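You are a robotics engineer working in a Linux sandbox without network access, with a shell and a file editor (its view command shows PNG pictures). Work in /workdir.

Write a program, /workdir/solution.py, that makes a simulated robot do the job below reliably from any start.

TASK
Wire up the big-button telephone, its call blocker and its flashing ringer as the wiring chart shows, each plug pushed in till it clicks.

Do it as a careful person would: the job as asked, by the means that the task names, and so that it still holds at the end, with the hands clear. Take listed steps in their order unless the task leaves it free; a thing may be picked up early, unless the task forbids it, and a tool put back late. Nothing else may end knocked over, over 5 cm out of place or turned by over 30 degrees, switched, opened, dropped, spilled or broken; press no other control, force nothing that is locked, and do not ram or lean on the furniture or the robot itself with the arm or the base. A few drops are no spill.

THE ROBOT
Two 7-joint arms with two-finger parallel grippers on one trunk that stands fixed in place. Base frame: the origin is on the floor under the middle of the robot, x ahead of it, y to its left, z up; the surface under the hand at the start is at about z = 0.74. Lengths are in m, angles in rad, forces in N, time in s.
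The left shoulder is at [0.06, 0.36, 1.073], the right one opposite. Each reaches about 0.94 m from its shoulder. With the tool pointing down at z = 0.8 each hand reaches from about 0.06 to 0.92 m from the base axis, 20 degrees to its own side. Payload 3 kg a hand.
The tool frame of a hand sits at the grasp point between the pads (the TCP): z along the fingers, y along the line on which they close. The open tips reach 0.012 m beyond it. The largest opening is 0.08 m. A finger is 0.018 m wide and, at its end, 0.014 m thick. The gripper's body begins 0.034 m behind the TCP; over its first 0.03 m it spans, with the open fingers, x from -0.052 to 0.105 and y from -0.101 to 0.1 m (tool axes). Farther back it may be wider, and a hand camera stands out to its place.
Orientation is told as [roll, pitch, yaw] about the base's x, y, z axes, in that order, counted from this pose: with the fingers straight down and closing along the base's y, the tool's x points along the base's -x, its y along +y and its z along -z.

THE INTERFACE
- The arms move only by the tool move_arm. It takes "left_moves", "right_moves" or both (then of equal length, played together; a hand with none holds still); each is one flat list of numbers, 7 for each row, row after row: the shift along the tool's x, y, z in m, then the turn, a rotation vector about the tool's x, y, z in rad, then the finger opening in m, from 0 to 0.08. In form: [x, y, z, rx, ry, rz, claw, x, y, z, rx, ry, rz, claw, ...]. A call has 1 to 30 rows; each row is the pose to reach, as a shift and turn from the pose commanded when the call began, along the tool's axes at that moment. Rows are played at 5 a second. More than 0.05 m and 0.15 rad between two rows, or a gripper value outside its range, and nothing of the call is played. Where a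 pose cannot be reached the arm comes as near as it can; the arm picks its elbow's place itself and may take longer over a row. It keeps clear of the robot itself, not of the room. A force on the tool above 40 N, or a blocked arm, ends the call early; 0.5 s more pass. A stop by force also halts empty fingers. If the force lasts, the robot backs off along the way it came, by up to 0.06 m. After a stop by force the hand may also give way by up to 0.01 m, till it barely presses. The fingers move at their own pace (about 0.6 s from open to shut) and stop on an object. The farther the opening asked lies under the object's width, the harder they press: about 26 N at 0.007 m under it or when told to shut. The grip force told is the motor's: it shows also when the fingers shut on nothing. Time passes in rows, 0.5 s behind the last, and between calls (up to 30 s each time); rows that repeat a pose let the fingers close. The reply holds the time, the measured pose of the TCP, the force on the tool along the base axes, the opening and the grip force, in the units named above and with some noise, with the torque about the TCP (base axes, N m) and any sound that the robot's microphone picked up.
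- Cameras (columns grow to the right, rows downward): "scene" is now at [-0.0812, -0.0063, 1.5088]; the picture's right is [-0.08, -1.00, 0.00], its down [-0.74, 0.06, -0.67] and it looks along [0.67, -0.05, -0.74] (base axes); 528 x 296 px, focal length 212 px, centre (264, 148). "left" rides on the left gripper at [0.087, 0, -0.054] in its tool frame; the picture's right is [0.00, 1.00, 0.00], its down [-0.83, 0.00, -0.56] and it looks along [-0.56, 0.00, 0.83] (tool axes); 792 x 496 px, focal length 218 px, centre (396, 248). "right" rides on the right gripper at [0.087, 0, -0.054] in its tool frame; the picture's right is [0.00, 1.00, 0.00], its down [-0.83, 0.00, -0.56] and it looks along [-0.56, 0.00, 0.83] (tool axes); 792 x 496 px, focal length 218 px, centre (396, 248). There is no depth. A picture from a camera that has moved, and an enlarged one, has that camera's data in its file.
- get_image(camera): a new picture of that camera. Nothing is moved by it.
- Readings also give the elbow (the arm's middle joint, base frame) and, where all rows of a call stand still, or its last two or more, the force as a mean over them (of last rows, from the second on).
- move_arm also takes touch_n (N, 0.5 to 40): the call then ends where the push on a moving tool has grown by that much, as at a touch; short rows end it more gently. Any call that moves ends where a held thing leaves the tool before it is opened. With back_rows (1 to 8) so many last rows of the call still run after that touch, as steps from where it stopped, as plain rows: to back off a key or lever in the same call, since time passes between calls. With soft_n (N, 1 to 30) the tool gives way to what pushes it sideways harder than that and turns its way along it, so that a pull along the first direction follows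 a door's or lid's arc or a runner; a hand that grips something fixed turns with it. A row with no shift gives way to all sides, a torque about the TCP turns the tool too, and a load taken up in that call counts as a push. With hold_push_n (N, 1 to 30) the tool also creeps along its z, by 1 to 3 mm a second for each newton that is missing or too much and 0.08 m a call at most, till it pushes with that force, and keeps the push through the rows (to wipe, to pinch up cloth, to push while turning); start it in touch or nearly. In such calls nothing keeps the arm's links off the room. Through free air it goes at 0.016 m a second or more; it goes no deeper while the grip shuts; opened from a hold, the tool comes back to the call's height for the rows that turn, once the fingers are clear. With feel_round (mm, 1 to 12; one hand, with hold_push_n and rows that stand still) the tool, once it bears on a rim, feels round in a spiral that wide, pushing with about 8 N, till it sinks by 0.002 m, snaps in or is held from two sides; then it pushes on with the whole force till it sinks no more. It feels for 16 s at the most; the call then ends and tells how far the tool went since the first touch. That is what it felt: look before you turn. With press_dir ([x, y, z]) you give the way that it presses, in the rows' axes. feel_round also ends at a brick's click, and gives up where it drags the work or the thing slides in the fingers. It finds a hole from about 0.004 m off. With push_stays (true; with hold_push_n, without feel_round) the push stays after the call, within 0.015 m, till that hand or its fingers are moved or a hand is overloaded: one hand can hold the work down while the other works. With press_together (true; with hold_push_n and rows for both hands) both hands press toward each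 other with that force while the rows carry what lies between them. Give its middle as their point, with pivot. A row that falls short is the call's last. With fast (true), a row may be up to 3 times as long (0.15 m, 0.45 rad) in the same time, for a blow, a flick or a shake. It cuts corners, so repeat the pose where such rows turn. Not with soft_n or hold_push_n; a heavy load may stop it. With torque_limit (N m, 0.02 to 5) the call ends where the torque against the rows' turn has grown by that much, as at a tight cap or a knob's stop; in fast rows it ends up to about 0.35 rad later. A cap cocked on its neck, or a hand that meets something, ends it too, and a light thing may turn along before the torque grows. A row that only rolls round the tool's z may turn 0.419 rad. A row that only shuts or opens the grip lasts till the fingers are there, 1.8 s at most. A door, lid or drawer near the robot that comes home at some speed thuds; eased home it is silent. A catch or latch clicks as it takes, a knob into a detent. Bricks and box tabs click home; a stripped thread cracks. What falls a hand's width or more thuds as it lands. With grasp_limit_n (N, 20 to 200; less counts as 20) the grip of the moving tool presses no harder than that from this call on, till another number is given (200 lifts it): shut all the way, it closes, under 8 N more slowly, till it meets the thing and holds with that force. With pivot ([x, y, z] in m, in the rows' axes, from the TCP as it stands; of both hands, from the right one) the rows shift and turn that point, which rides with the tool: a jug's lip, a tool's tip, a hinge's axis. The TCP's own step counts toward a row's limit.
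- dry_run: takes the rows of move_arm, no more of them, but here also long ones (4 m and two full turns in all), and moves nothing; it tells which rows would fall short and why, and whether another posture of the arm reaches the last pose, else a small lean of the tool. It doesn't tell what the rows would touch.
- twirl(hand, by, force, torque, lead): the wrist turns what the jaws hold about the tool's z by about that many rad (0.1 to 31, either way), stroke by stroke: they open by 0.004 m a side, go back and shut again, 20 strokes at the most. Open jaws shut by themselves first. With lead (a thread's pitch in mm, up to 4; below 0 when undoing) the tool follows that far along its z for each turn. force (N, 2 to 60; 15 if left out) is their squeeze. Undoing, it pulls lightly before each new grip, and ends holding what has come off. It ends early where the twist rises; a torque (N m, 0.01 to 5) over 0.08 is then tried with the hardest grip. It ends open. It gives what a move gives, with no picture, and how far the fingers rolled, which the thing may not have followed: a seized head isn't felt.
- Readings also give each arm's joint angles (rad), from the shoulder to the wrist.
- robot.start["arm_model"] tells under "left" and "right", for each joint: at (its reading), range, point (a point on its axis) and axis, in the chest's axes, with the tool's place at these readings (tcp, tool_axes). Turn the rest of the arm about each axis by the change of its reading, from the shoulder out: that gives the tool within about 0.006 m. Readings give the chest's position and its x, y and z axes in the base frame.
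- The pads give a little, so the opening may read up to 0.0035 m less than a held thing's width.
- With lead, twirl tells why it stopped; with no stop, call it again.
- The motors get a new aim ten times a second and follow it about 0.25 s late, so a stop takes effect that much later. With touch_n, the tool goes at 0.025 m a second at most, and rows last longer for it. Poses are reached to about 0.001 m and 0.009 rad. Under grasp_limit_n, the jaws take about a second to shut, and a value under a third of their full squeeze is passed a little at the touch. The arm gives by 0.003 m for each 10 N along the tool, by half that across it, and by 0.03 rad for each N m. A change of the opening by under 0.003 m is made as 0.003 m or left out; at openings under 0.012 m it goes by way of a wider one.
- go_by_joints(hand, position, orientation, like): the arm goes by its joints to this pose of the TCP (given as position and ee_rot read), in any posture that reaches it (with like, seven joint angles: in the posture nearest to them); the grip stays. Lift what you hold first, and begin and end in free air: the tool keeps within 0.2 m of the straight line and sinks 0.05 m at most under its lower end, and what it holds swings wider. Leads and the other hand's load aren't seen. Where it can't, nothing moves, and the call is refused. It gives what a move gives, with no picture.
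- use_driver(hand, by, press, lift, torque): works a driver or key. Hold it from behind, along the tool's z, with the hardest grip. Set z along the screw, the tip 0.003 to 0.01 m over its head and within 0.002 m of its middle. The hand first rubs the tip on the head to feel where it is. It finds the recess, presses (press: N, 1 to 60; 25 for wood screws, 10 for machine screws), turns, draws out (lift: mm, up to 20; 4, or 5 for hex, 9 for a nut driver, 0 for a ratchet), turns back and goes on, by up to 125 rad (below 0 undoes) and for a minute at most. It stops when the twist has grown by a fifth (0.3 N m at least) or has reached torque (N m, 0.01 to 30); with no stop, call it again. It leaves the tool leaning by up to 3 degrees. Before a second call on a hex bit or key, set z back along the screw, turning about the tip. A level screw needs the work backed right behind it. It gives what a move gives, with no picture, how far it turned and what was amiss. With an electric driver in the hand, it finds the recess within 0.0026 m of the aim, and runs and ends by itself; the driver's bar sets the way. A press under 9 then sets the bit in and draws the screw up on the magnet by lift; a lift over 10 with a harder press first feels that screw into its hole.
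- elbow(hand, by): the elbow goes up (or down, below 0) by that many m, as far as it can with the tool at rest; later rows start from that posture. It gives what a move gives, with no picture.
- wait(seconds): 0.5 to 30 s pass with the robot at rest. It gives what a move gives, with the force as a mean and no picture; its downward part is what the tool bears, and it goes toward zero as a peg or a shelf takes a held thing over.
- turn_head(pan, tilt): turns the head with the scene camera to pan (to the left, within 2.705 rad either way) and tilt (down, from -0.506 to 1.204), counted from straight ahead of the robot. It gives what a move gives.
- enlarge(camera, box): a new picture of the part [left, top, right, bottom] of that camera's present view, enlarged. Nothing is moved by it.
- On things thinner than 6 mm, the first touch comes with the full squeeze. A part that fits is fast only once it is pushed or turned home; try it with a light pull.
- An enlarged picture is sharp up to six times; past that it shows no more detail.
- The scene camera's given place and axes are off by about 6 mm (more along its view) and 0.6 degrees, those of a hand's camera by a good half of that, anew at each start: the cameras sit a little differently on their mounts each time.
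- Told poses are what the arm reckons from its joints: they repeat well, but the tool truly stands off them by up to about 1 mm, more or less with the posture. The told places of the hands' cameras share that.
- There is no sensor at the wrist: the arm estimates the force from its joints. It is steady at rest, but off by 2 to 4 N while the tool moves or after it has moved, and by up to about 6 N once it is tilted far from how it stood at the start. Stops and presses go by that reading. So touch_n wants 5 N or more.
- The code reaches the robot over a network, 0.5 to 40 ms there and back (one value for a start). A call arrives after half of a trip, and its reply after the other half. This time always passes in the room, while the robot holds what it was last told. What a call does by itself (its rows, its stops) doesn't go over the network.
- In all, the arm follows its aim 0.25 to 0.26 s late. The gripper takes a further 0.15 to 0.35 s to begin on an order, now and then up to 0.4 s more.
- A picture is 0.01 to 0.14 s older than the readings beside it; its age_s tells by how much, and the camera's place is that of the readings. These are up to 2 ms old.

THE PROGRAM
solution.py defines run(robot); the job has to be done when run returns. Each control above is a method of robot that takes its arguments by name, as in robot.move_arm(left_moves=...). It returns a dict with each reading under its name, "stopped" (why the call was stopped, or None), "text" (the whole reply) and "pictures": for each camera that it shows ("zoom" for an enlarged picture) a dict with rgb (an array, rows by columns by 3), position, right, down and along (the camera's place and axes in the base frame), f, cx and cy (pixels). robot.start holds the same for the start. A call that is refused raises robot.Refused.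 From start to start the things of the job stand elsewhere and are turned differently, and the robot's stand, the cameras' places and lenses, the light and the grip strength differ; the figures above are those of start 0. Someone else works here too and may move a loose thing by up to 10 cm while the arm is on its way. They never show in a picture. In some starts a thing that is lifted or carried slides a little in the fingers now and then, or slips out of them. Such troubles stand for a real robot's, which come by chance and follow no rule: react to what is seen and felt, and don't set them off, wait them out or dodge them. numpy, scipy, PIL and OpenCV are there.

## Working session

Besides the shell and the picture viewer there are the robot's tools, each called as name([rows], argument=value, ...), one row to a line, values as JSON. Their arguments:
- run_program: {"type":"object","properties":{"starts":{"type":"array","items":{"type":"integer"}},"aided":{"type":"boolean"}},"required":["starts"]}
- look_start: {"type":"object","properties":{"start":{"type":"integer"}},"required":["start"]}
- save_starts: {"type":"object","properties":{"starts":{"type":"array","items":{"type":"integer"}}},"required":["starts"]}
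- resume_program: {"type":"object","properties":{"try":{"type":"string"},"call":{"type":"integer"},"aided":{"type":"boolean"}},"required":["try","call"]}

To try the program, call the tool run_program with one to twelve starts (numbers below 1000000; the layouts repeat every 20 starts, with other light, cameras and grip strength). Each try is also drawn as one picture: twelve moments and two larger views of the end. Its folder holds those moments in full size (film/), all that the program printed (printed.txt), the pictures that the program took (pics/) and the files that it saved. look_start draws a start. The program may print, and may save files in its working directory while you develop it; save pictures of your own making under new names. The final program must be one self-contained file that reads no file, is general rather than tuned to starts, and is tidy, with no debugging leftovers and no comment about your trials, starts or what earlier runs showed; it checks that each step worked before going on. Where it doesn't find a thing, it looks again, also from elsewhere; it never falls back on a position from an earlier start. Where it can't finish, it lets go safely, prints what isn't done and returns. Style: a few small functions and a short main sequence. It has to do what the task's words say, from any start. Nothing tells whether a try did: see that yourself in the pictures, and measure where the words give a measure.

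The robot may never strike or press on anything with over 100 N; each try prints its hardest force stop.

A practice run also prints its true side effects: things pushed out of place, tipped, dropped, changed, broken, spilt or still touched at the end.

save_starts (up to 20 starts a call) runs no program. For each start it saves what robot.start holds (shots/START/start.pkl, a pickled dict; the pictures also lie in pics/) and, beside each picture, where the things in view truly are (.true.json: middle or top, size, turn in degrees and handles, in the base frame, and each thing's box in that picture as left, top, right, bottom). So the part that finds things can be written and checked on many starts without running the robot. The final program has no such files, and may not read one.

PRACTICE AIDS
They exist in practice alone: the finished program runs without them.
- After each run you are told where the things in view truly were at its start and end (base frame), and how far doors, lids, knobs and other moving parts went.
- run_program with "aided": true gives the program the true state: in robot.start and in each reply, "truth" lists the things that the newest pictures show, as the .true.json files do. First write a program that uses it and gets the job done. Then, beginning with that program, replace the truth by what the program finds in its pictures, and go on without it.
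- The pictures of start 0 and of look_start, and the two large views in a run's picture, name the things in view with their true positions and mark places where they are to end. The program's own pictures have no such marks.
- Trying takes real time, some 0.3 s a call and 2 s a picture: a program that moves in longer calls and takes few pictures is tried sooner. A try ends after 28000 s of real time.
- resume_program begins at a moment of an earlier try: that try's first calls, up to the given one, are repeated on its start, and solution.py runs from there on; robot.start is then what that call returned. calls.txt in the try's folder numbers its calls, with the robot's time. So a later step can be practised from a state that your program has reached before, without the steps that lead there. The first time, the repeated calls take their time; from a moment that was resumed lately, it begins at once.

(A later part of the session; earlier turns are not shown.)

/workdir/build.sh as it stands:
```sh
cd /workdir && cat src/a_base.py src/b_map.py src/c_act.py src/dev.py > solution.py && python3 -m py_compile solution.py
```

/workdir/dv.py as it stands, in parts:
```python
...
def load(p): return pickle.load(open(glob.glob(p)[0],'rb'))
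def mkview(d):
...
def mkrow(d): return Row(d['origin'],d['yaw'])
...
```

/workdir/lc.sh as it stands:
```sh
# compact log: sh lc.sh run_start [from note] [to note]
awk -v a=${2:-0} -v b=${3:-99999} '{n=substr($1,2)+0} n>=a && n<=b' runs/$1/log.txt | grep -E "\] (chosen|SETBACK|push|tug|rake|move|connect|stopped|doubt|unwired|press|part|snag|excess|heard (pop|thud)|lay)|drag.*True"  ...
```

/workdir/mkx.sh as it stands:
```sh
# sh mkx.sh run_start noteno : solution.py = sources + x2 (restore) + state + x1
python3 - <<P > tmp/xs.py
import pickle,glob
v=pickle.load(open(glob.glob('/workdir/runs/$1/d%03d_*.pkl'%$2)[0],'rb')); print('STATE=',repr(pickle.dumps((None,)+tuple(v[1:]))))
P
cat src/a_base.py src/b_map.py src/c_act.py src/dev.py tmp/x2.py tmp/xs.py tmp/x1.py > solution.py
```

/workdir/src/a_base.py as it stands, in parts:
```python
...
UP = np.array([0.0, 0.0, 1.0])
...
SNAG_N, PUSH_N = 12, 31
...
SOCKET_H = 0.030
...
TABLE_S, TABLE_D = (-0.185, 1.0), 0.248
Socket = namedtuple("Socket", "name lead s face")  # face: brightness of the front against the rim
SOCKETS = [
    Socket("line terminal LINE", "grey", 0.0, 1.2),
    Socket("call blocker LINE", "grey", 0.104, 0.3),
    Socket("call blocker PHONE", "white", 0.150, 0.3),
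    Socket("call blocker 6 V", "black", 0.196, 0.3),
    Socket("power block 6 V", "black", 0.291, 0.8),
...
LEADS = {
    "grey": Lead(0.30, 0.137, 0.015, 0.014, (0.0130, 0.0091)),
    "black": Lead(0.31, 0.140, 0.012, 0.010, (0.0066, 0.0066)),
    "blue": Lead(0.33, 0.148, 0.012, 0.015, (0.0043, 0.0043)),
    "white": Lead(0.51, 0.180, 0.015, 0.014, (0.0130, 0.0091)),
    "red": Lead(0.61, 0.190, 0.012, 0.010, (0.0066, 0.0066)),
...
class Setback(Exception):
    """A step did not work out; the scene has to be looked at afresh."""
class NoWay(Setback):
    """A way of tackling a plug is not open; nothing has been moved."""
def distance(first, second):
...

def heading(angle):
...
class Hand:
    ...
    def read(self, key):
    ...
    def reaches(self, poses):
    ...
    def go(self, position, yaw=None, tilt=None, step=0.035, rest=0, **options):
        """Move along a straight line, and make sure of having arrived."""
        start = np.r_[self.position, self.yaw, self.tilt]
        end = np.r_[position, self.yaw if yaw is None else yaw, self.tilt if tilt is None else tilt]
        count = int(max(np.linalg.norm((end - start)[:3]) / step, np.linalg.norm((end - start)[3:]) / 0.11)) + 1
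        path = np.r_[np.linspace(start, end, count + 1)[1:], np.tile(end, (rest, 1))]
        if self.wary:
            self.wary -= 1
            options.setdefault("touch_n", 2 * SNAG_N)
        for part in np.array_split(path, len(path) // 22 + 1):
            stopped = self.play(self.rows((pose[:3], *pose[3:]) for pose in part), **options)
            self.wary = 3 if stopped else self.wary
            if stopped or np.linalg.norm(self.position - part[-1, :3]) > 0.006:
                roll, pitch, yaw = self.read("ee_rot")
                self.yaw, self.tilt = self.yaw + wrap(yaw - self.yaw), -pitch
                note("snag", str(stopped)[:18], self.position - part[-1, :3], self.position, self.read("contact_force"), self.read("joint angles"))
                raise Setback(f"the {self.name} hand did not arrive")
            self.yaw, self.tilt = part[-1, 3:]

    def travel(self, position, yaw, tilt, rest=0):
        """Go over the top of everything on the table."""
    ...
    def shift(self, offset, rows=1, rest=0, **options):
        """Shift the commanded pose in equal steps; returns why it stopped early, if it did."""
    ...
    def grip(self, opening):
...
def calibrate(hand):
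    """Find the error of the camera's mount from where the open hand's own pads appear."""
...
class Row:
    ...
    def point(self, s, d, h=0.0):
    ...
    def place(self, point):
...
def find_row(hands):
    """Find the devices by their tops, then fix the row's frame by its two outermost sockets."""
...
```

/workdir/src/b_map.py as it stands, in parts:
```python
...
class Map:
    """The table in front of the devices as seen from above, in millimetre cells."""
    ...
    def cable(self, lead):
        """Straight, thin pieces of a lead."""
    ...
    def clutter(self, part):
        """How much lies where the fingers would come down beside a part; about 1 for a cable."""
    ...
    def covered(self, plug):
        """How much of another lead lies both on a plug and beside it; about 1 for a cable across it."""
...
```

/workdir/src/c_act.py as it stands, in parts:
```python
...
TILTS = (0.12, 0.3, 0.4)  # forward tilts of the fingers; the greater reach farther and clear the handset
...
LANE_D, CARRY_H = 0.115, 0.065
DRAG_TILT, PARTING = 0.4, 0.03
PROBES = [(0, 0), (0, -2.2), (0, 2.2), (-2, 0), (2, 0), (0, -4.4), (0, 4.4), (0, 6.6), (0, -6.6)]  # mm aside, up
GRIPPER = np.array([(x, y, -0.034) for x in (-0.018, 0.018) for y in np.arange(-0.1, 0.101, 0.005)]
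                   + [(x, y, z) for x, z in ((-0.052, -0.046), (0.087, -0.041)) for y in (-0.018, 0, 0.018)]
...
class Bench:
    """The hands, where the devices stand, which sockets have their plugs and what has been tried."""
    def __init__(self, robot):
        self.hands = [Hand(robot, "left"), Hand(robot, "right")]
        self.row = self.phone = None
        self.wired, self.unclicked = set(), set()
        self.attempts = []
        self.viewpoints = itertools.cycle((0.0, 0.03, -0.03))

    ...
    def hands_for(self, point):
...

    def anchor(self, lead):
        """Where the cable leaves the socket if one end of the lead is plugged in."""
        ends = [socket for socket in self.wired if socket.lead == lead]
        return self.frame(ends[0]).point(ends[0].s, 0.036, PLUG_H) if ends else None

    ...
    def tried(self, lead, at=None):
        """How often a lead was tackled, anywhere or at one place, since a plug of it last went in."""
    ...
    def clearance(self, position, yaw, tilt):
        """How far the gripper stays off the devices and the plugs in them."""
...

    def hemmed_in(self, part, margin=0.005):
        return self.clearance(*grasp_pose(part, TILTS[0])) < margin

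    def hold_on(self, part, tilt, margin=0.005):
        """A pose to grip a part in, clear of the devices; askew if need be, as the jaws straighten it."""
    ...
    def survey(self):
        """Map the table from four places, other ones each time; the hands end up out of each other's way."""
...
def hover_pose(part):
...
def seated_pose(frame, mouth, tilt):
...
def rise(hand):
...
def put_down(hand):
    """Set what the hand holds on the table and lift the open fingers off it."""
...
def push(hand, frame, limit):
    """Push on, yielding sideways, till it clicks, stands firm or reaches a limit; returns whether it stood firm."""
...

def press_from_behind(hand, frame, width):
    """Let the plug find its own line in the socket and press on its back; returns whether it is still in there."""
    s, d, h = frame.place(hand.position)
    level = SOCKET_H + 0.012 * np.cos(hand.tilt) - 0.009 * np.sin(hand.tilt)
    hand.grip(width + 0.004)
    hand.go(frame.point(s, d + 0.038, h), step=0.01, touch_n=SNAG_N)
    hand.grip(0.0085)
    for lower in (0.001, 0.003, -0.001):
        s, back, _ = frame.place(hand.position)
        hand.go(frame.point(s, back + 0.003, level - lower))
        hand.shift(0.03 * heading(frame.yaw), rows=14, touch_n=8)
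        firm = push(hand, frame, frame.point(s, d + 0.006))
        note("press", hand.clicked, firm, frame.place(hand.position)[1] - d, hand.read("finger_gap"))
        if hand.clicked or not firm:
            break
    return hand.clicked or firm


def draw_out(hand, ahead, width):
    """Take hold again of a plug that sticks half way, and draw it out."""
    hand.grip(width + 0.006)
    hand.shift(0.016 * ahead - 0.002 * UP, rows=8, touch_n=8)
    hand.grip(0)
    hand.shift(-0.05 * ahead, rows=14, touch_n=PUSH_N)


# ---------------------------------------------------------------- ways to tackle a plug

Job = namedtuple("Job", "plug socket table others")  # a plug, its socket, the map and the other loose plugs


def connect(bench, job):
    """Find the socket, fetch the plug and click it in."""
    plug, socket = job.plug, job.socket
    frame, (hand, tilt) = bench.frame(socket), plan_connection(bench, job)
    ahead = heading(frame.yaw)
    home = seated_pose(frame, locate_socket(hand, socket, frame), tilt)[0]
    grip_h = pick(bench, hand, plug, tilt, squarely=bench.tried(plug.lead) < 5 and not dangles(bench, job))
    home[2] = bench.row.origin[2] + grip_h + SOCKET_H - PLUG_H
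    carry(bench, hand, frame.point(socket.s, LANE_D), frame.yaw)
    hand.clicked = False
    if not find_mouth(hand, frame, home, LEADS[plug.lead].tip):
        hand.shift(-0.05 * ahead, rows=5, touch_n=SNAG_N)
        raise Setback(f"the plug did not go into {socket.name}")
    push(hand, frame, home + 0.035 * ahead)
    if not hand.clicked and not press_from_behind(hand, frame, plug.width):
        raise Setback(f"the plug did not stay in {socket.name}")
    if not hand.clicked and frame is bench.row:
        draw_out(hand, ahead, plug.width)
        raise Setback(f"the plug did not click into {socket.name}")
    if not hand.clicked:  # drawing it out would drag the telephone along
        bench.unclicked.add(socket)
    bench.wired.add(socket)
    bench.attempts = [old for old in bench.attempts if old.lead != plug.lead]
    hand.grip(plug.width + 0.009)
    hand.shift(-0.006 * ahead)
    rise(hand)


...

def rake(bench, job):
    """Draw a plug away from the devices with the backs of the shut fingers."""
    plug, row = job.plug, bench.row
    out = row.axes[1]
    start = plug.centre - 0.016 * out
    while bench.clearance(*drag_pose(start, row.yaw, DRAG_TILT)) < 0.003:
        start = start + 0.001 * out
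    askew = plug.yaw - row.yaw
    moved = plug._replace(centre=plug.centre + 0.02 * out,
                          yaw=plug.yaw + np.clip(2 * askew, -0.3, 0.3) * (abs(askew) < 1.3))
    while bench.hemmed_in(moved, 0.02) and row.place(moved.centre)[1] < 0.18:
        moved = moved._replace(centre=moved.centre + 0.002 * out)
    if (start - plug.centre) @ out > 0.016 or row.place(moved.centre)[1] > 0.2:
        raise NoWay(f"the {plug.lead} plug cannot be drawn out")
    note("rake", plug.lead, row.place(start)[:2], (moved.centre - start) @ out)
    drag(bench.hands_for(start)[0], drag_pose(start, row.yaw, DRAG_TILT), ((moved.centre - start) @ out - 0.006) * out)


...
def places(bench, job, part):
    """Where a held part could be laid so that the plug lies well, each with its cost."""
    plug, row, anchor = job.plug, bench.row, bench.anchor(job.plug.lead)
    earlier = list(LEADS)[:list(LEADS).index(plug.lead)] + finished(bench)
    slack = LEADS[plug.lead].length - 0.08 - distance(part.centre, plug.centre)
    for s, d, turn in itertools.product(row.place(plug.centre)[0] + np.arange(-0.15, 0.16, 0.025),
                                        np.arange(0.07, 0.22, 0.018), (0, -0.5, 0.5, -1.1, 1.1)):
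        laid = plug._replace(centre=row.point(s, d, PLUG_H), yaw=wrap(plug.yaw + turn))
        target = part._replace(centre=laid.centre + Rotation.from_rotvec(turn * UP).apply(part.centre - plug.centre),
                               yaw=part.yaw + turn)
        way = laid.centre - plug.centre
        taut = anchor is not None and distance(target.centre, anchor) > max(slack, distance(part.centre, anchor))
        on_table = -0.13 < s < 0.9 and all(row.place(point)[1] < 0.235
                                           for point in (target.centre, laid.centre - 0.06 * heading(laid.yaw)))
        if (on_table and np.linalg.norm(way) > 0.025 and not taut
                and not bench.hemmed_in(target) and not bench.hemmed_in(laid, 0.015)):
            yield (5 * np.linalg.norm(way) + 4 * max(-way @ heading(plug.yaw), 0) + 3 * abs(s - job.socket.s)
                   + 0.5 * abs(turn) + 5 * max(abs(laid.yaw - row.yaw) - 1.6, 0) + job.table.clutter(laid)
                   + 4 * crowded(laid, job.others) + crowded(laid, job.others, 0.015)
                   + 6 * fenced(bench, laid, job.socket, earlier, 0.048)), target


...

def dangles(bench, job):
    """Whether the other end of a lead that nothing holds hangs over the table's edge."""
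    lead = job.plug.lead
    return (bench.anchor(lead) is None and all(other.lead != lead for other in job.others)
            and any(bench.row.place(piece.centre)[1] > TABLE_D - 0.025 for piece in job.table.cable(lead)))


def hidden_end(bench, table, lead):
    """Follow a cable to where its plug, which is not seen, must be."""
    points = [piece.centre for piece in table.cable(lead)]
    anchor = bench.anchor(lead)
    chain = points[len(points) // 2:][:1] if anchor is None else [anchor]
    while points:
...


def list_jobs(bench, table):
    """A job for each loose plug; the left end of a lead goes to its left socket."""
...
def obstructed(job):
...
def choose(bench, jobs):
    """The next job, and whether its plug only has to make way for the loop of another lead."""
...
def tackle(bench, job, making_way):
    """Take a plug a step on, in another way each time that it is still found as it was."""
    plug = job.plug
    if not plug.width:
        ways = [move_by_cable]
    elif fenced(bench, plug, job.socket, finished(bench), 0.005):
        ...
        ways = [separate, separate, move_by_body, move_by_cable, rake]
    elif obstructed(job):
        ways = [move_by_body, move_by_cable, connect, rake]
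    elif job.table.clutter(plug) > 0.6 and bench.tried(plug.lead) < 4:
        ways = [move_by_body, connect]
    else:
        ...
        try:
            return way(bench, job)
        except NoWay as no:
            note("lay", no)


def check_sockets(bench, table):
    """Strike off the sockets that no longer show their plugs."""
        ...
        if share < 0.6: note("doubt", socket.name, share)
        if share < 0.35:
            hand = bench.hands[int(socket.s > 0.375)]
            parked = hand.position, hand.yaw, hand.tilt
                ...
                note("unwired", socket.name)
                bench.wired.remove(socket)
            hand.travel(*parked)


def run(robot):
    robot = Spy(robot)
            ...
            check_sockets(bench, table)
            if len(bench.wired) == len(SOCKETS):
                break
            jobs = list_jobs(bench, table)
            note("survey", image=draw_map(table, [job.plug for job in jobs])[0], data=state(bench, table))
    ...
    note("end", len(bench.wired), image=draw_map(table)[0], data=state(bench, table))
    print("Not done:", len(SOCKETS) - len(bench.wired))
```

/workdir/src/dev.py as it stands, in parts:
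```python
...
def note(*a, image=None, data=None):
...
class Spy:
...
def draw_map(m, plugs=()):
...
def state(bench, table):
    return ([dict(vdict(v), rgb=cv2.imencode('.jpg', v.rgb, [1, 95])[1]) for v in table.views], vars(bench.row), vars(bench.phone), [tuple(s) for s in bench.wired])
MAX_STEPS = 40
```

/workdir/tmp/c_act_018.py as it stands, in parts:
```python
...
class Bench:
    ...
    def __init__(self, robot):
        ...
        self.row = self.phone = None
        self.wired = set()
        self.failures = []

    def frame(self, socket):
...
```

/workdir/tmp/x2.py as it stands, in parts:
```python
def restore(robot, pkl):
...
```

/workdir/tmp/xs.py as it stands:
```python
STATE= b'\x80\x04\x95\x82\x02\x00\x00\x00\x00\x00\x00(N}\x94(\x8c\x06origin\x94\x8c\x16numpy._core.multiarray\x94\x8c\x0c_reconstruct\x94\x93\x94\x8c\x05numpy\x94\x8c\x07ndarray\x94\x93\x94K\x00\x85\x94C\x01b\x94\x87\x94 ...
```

```bash
cd /workdir && python3 - <<'E'
s=open('src/c_act.py').read()
def rep(a,b):
    global s
    assert s.count(a)==1,(s.count(a),a)
    s=s.replace(a,b)
old=s[s.index('def press_from_behind'):s.index('# ---------------------------------------------------------------- ways')]
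rep(old,'''def press_from_behind(hand, frame, width):
    """Let the plug find its own line in the socket, and press on its back with a finger each side of the cable."""
    ahead, d = heading(frame.yaw), frame.place(hand.position)[1]
    level = SOCKET_H + 0.012 * np.cos(hand.tilt) - 0.009 * np.sin(hand.tilt)
    behind = hand.position - 0.036 * ahead
    hand.grip(width + 0.006)
    hand.shift(-0.036 * ahead, rows=4, touch_n=SNAG_N)
    for lower in (0.001, 0.003, -0.001):
        for _ in range(2):
            hand.go(np.r_[behind[:2], frame.origin[2] + level - lower], rest=1)
        hand.grip(0.0085)
        hand.shift(0.03 * ahead, rows=14, touch_n=8)
        firm = push(hand, frame, frame.point(0, d + 0.004))
        note("press", hand.clicked, firm, frame.place(hand.position)[1] - d, hand.read("finger_gap"))
        if hand.clicked or not firm:
            return
        behind = hand.position - 0.004 * ahead


def seat(bench, hand, socket):
    """Push the held plug, whose tip is in its socket, till it clicks, and let it go."""
    frame, kind = bench.frame(socket), LEADS[socket.lead]
    bench.wired.add(socket)
    bench.unclicked.setdefault(socket, 0)
    push(hand, frame, hand.position + 0.042 * heading(frame.yaw))
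    if not hand.clicked:
        press_from_behind(hand, frame, kind.width)
    if hand.clicked:
        del bench.unclicked[socket]
        bench.attempts = [old for old in bench.attempts if old.lead != socket.lead]
    hand.grip(kind.width + 0.009)
    hand.shift(-0.006 * heading(frame.yaw))
    rise(hand)


def reseat(bench, socket):
    """Take hold again of a plug that has not clicked, and draw it out; push it on where the device would come along."""
    frame, width = bench.frame(socket), LEADS[socket.lead].width
    bench.unclicked[socket] += 1
    mouth = frame.point(socket.s, 0.005, SOCKET_H)
    hand = bench.hands_for(mouth)[0]
    position, yaw, tilt = seated_pose(frame, mouth, bench.tilts_at(socket)[0])
    hand.opening, hand.clicked = width + 0.016, False
    hand.travel(position + 0.04 * UP, yaw, tilt)
    hand.go(position, touch_n=8)
    note("reseat", socket.name)
    if abs(hand.grip(0) - width) > 0.003:
        raise Setback(f"the fingers did not close on the plug in {socket.name}")
    if frame is bench.phone or bench.unclicked[socket] % 2:
        return seat(bench, hand, socket)
    if not hand.shift(-0.05 * heading(yaw), rows=14, touch_n=PUSH_N) and hand.holding:
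        bench.strike_off(socket)
    put_down(hand)


''')
old=s[s.index("    push(hand, frame, home + 0.035 * ahead)"):s.index('def rake')]
rep(old,'''    seat(bench, hand, socket)


def plan_connection(bench, job):
    """A hand and a tilt that serve both at the plug and at its socket."""
    frame = bench.frame(job.socket)
    mouth = frame.point(job.socket.s, 0, SOCKET_H)
    for hand, tilt in itertools.product(bench.hands_for(mouth), bench.tilts_at(job.socket)):
        hold = bench.hold_on(job.plug, tilt)
        path = [hover_pose(job.plug), hold, (frame.point(job.socket.s, LANE_D, CARRY_H), frame.yaw, tilt),
                seated_pose(frame, mouth + 0.02 * heading(frame.yaw), tilt)]
        if hold and hand.reaches(path):
            note("connect", hand.name, job.socket.name, tilt)
            return hand, tilt
    raise NoWay(f"no hand gets the {job.plug.lead} plug to {job.socket.name}")


''')
rep("        self.wired, self.unclicked = set(), set()\n","        self.wired = set()\n        self.unclicked = {}  # wired sockets without a click, and how often each was tried again\n")
rep('''    def anchor(self''','''    def strike_off(self, socket):
        self.wired.remove(socket)
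        self.unclicked.pop(socket, None)

    def anchor(self''')
rep('''    def hemmed_in(''','''    def tilts_at(self, socket):
        """The tilts with which the gripper has room at a socket."""
        frame = self.frame(socket)
        room = {tilt: self.clearance(*seated_pose(frame, frame.point(socket.s, 0, SOCKET_H), tilt)) for tilt in TILTS}
        return [tilt for tilt in TILTS if room[tilt] >= min(0.0025, max(room.values()))]

    def hemmed_in(''')
rep("        if share < 0.35:\n","        if share < 0.35 or bench.unclicked.get(socket, RESEATS) < RESEATS:\n")
rep("                bench.wired.remove(socket)\n","                bench.strike_off(socket)\n")
rep("DRAG_TILT, PARTING = 0.4, 0.03\n","DRAG_TILT, PARTING = 0.4, 0.03\nRESEATS = 3\n")
rep('''            if len(bench.wired) == len(SOCKETS):
                break
''','''            halfway = [socket for socket, count in bench.unclicked.items() if count < RESEATS]
            if halfway:
                reseat(bench, halfway[0])
                continue
            if len(bench.wired) == len(SOCKETS):
                break
''')
rep('''len(SOCKETS) - len(bench.wired))''','''len(SOCKETS) - len(bench.wired) + len(bench.unclicked))''')
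open('src/c_act.py','w').write(s)
s=open('src/a_base.py').read()
rep('''            self.wary = 3 if stopped else self.wary
''','''            if not stopped and 0.006 < distance(self.position, part[-1, :3]) < 0.02:
                stopped = self.shift(part[-1, :3] - self.position, rows=2, **options)
            self.wary = 3 if stopped else self.wary
''')
open('src/a_base.py','w').write(s)
E
sed -i 's/|press|part/|press|reseat|part/' lc.sh; sh build.sh; sh lc.sh 028_start7 | cut -c1-110 | sed -n '7,36p'
```

```text
[47c176] grey .155 .110 -1.0 |connect l call blocker LINE .12 .007 |push False 2 -.040 [.523 3.973 1.8 ] |snag
[60c231] white* .101 .115 2.1 |move .589 [.101 .115] [.126 .142] -.5
[67c258] grey .199 .065 -1.1 |rake
[72c279] grey .188 .128 -1.4 |move .701 [.188 .128] [.163 .124 ] .0
[78c305] white* .086 .158 1.4 |move .659 [.086 .158] [.136 .214] .0
[85c332] grey .195 .152 -1.7 |move .873 [.195 .152] [.17 .142] .5
[91c358] grey .164 .138 -1.2 |move .333 [.164 .138] [.139 .142 ] .0
[97c384] grey .138 .142 -1.2 |move .309 [.138 .142] [.113 .16 ] .0
[104c412] grey .117 .165 -0.8 |move .232 [.117 .165] [.092 .142 ] .0
[110c439] grey .104 .157 -1.0 |move .221 [.104 .157] [.129 .142] .0
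[116c465] black .241 .039 1.5 |rake |drag -.000 True
[121c486] black .24 .053 1.6 |rake |drag -.000 True
[126c507] black .242 .070 1.7 |rake
[131c527] black .253 .128 2.1 |move .614 [.253 .128 ] [.253 .16 ] -.5
[138c554] black .247 .153 1.8 |connect l call blocker 6 V .12 .007 |OK
[150c604] black .452 .100 -1.6 |move 1.066 [.452 .100] [.402 .16 ] .0
[156c631] black .406 .167 -1.5 |move .611 [.406 .167] [.381 .196] .0
[163c658] black .384 .199 -1.6 |connect l power block 6 V .12 .007 |OK
[175c710] red* .642 .082 -1.2 |move .629 [.642 .082] [.692 .16 ] .0
[183c740] blue .734 .111 -1.6 |connect r flashing ringer BELL .4 .005 |OK
[195c788] blue .435 .114 1.3 |part white .0 .4
[201c810] blue .434 .114 1.3 |move .671 [.434 .114] [.484 .124] .0
[207c837] blue .481 .124 1.1 |connect r telephone BELL .3 .005 |OK
[219c893] white .454 .175 -1.5 |connect r telephone LINE .12 .007 |OK
[231c940] white .164 .067 0.5 |connect l call blocker PHONE .12 .007 |OK
[243c989] red .693 .155 -1.3 |connect r flashing ringer 9 V .3 .005 |row 11 (right hand): 40 N |OK
[256c1037] red .221 .196 1.5 |connect r power block 9 V .12 .007 |OK
[268c1082] grey .139 .123 -0.9 |tug 1.019 [.113 .145] [.088 .163] .0 |SETBACK the fingers did not close on the
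[275c1105] grey .138 .124 -0.9 |connect l call blocker LINE .12 .007 |push False 2 -.042 [-.596 31.313 1.9 ] |
```

```bash
cd /workdir && grep -h -B2 -A2 "\] stopped" runs/028_*/log.txt | sed -e 's/  */ /g; s/np.float[0-9]*//g' | cut -c1-135; echo; grep -h SETBACK runs/028_start{1,4,5,6,7,13,14,15,18,19}/log.txt | cut -d']' -f2 | sed -E 's/grey|white|black|blue|red//' | sort | uniq -c; grep -h "\] doubt" runs/028_*/log.txt | awk '$NF<0.35' | cut -d']' -f2 | sort | uniq -c | sort -rn | head -5
```

```text
[151 c613] excess 0.009
[152 c613] SETBACK something is in the way of the fingers at the white lead
[153 c614] stopped stopped in row 1 (right hand): the force on the tool passed its limit at 40 N (the readings are from after the stop)
[154 c619] phone 0.596 [ 0.516 -0.006 0. ] 0.0
[155 c627] survey
--
[152 c609] close (array([0.126, 0.122, 0.006]), (1.4191727892361363), (0.11617431))
[153 c616] grip -0.0003 0.0 0.014 37.6 [0.1309 0.1228 0.0127]
[154 c618] stopped stopped in row 1 (left hand): the held thing left the tool; the commanded pose is now the measured one
[155 c618] snag stopped in row 1 ( [-0.0073 0.0186 0.0007] [0.6742 0.2195 0.806 ] [-1.6 -1.1 -2.3] [ 0.562 0.667 -0.328 1.892 0.134 0.6
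[156 c618] SETBACK the left hand did not arrive
--
[247 c995] meet flashing ringer 9 V 0.0001 [0.7476 0. 0.0299]
[248 c998] close (array([0.6949, 0.1554, 0.006 ]), (-1.2584491157643425), (0.0))
[249 c1002] stopped stopped in row 11 (right hand): the force on the tool passed its limit at 40 N (the readings are from after the sto
[250 c1004] grip -0.0003 0.0 0.0109 37.5 [0.6897 0.1566 0.0146]
[251 c1011] probe (0, 0) [-0.0001 0.006 -0.0002] [ 2.8 1. -1.4]

      7  SETBACK something is in the way of the fingers at the  lead
      2  SETBACK the fingers did not close on the  lead
      4  SETBACK the left hand did not arrive
      1  SETBACK the right hand did not arrive
```

```bash
cd /workdir && python3 - <<'E'
s=open('src/c_act.py').read()
def rep(a,b):
    global s
    assert s.count(a)==1,(s.count(a),a)
    s=s.replace(a,b)
old=s[s.index('def run(robot)'):]
rep(old,'''# ---------------------------------------------------------------- main sequence

def set_up(bench):
    for hand in bench.hands:
        calibrate(hand)
    bench.row = find_row(bench.hands)


def work_on(bench):
    """Look the table over and take one step; returns False once every socket has its plug."""
    table = bench.survey()
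    check_sockets(bench, table)
    jobs = list_jobs(bench, table)
    note("survey", image=draw_map(table, [job.plug for job in jobs])[0], data=state(bench, table))
    halfway = [socket for socket, count in bench.unclicked.items() if count < RESEATS]
    if halfway:
        reseat(bench, halfway[0])
    elif jobs:
        tackle(bench, *choose(bench, jobs))
    else:
        return len(bench.wired) < len(SOCKETS)
    return True


def report(bench):
    for socket in SOCKETS:
        if socket not in bench.wired:
            print(f"Not done: the {socket.lead} lead is not plugged into {socket.name}.")
        elif socket in bench.unclicked:
            print(f"Not done: the {socket.lead} plug in {socket.name} has not clicked.")
    if len(bench.wired) == len(SOCKETS) and not bench.unclicked:
        print("Done: all ten plugs have clicked in.")


def run(robot):
    robot = Spy(robot)
    bench = Bench(robot)
    for _ in range(MAX_STEPS):
        try:
            if bench.row is None:
                set_up(bench)
            if not work_on(bench):
                break
        except (Setback, robot.Refused) as setback:
            note("SETBACK", setback)
            for hand in bench.hands:
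                put_down(hand)
    note("end", len(bench.wired), len(bench.unclicked))
    report(bench)
''')
rep('''    plug = job.plug
    if not plug.width:''','''    plug = job.plug
    note("chosen", plug.lead + "*" * making_way, *bench.row.place(plug.centre), plug.yaw - bench.row.yaw, job.table.covered(plug))
    if not plug.width:''')
rep("    elif obstructed(job):\n","    elif obstructed(job) and bench.last_step != (move_by_body, plug.lead):\n")
rep('''        try:
            return way(bench, job)
        except NoWay as no:
            note("lay", no)
''','''        with contextlib.suppress(NoWay):
            bench.last_step = None
            way(bench, job)
            bench.last_step = way, plug.lead
            return
''')
rep("        self.attempts = []\n","        self.attempts, self.last_step = [], None\n")
rep("RESEATS = 3\n","RESEATS, MAX_STEPS = 3, 70\n")
open('src/c_act.py','w').write(s)
E
sed -i 's/MAX_STEPS = 40/MAX_STEPS = 45/' src/dev.py
cat > tmp/x1.py <<'E'
def run(robot):
    b=restore(robot,STATE); k=SOCKETS[1] if len(b.wired)<4 else SOCKETS[6]
    b.wired.add(k); b.unclicked[k]=0
    for i in range(3):
        if not b.unclicked: break
        try: work_on(b)
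        except Setback as e:
            note('SETBACK',e); [put_down(h) for h in b.hands]
    print(''.join(l[:100].rstrip()+'\n' for l in open('log.txt') if 'socket' not in l))
E
sh mkx.sh 028_start17 71
```

```text
(no output)
```

resume_program(try="028_start17", call=281)

```text
start 17: the program ran to its end; ended at 477 s after 45 calls; force stops 0; side effects: none; picture: runs/029_start17/film.png
truly, at the start (base frame, m): grey telephone lead middle [0.577, 0.122, 0.745]; grey lead plug middle [0.663, 0.248, 0.746], turned -39.0 degrees; grey lead plug middle [0.519, -0.017, 0.746], turned 165.0 degrees; white telephone lead middle [0.505, 0.011, 0.743]; white lead plug middle [0.551, 0.264, 0.746], turned -8.0 degrees; white lead plug middle [0.474, -0.244, 0.746], turned 175.0 degrees; blue telephone lead middle [0.57, -0.318, 0.743]; blue lead plug middle [0.532, -0.154, 0.746], turned 14.0 degrees; blue lead plug middle [0.606, -0.483, 0.746], turned -167.0 degrees; black telephone lead middle [0.443, -0.068, 0.723]; black lead plug middle [0.549, -0.143, 0.747], turned 49.0 degrees; red telephone lead middle [0.543, -0.013, 0.746]; red lead plug middle [0.615, 0.267, 0.746], turned -16.0 degrees; red lead plug middle [0.545, -0.296, 0.746], turned 170.0 degrees; big-button telephone handset middle [0.742, -0.278, 0.815], turned -96.0 degrees; big-button telephone middle [0.748, -0.218, 0.773], turned -96.0 degrees
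truly, at the end (base frame, m): grey telephone lead middle [0.61, 0.252, 0.761]; grey lead plug middle [0.697, 0.3, 0.77], turned -97.0 degrees; grey lead plug middle [0.685, 0.197, 0.771], turned -97.0 degrees; white telephone lead middle [0.492, 0.01, 0.743]; white lead plug middle [0.508, 0.268, 0.746], turned -2.0 degrees; white lead plug middle [0.473, -0.247, 0.746], turned 174.0 degrees; blue telephone lead middle [0.566, -0.319, 0.743]; blue lead plug middle [0.501, -0.166, 0.746], turned 31.0 degrees; blue lead plug middle [0.607, -0.482, 0.746], turned -167.0 degrees; black telephone lead middle [0.509, 0.021, 0.757]; black lead plug middle [0.663, 0.011, 0.77], turned 85.0 degrees; red telephone lead middle [0.606, 0.033, 0.763]; red lead plug middle [0.56, 0.192, 0.746], turned -29.0 degrees; red lead plug middle [0.61, -0.146, 0.746], turned -25.0 degrees; wiring chart middle [0.945, 0.105, 0.873], turned -110.0 degrees; big-button telephone handset middle [0.742, -0.278, 0.815], turned -96.0 degrees
[1 c10] phone 0.5993 [ 0.51  -0.003  0.   ] 0.0
[7 c27] survey
[8 c30] reseat call blocker LINE
[9 c40] heard snap
[10 c40] push True 0 -0.0376 [ 0.7006 13.6055  0.3   ]
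```

```bash
cd /workdir && python3 - <<'E'
s=open('src/c_act.py').read()
def rep(a,b):
    global s
    assert s.count(a)==1,(s.count(a),a)
    s=s.replace(a,b)
old=s[s.index('def dangles'):s.index('def hidden_end')]
rep(old,'''def runs_off(bench, job, border):
    """Whether a lead that nothing holds leaves the map at a border, with its other plug not to be seen."""
    lead = job.plug.lead
    return (bench.anchor(lead) is None and all(other.lead != lead for other in job.others)
            and any(abs(bench.row.place(piece.centre)[1] - border) < 0.025
                    and distance(piece.centre, job.plug.centre) > 0.04 for piece in job.table.cable(lead)))


def dangles(bench, job):
    return runs_off(bench, job, TABLE_D)


def draped(bench, job):
    """Whether the other end of the lead seems to lie on or between the devices."""
    return bench.tried(job.plug.lead) < 3 and runs_off(bench, job, 0.02) and not dangles(bench, job)


''')
rep('''    for s, d, turn in itertools.product(row.place(plug''','''    pull = 0.13 * heading(plug.yaw) * draped(bench, job) * (part is plug)
    for s, d, turn in itertools.product(row.place(plug''')
rep("yield (5 * np.linalg.norm(way) + 4","yield (5 * distance(way, pull) + 4")
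rep("    elif job.table.clutter(plug) > 0.6 and bench.tried(plug.lead) < 4:\n","    elif draped(bench, job) or job.table.clutter(plug) > 0.6 and bench.tried(plug.lead) < 4:\n")
open('src/c_act.py','w').write(s)
E
sh build.sh; cat > tmp/t4.py <<'E'
exec(open('/workdir/dv.py').read())
from multiprocessing import Pool
class B(Bench):
    def __init__(s): s.attempts=[]
def f(p):
    views,row,phone,wired=load(p); b=B(); b.row=mkrow(row); b.phone=mkrow(phone); b.wired={Socket(*w) for w in wired}
    m=Map([mkview(v) for v in views],b.row,b.phone); J=list_jobs(b,m)
    return [(p[14:-11],j.plug.lead,'dangles' if dangles(b,j) else 'draped') for j in J if dangles(b,j) or draped(b,j)]
if __name__=='__main__':
    ps=glob.glob('/workdir/runs/028_*/d010_survey.pkl')+glob.glob('/workdir/runs/020_*/d010_survey.pkl')+sorted(glob.glob('/workdir/runs/028_*/d0[2-9]*_survey.pkl'))[::3]+glob.glob('/workdir/runs/020_start3/d0[2-7]*')
    print(len(ps),sum(Pool(2).map(f,ps),[]))
E
python3 tmp/t4.py
```

```text
68 [('028_start17/d010', 'black', 'dangles'), ('028_start4/d010', 'black', 'dangles'), ('020_start9/d010', 'black', 'dangles'), ('020_start4/d010', 'black', 'dangles'), ('020_start3/d010', 'black', 'draped'), ('020_start2/d010', 'black', 'dangles'), ('028_start4/d020', 'black', 'dangles'), ('028_start8/d063', 'white', 'draped'), ('028_start8/d087', 'white', 'draped'), ('020_start3/d048', 'black', 'draped'), ('020_start3/d038', 'black', 'draped'), ('020_start3/d022', 'black', 'draped'), ('020_start3/d034', 'black', 'draped'), ('020_start3/d054', 'black', 'draped')]
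```

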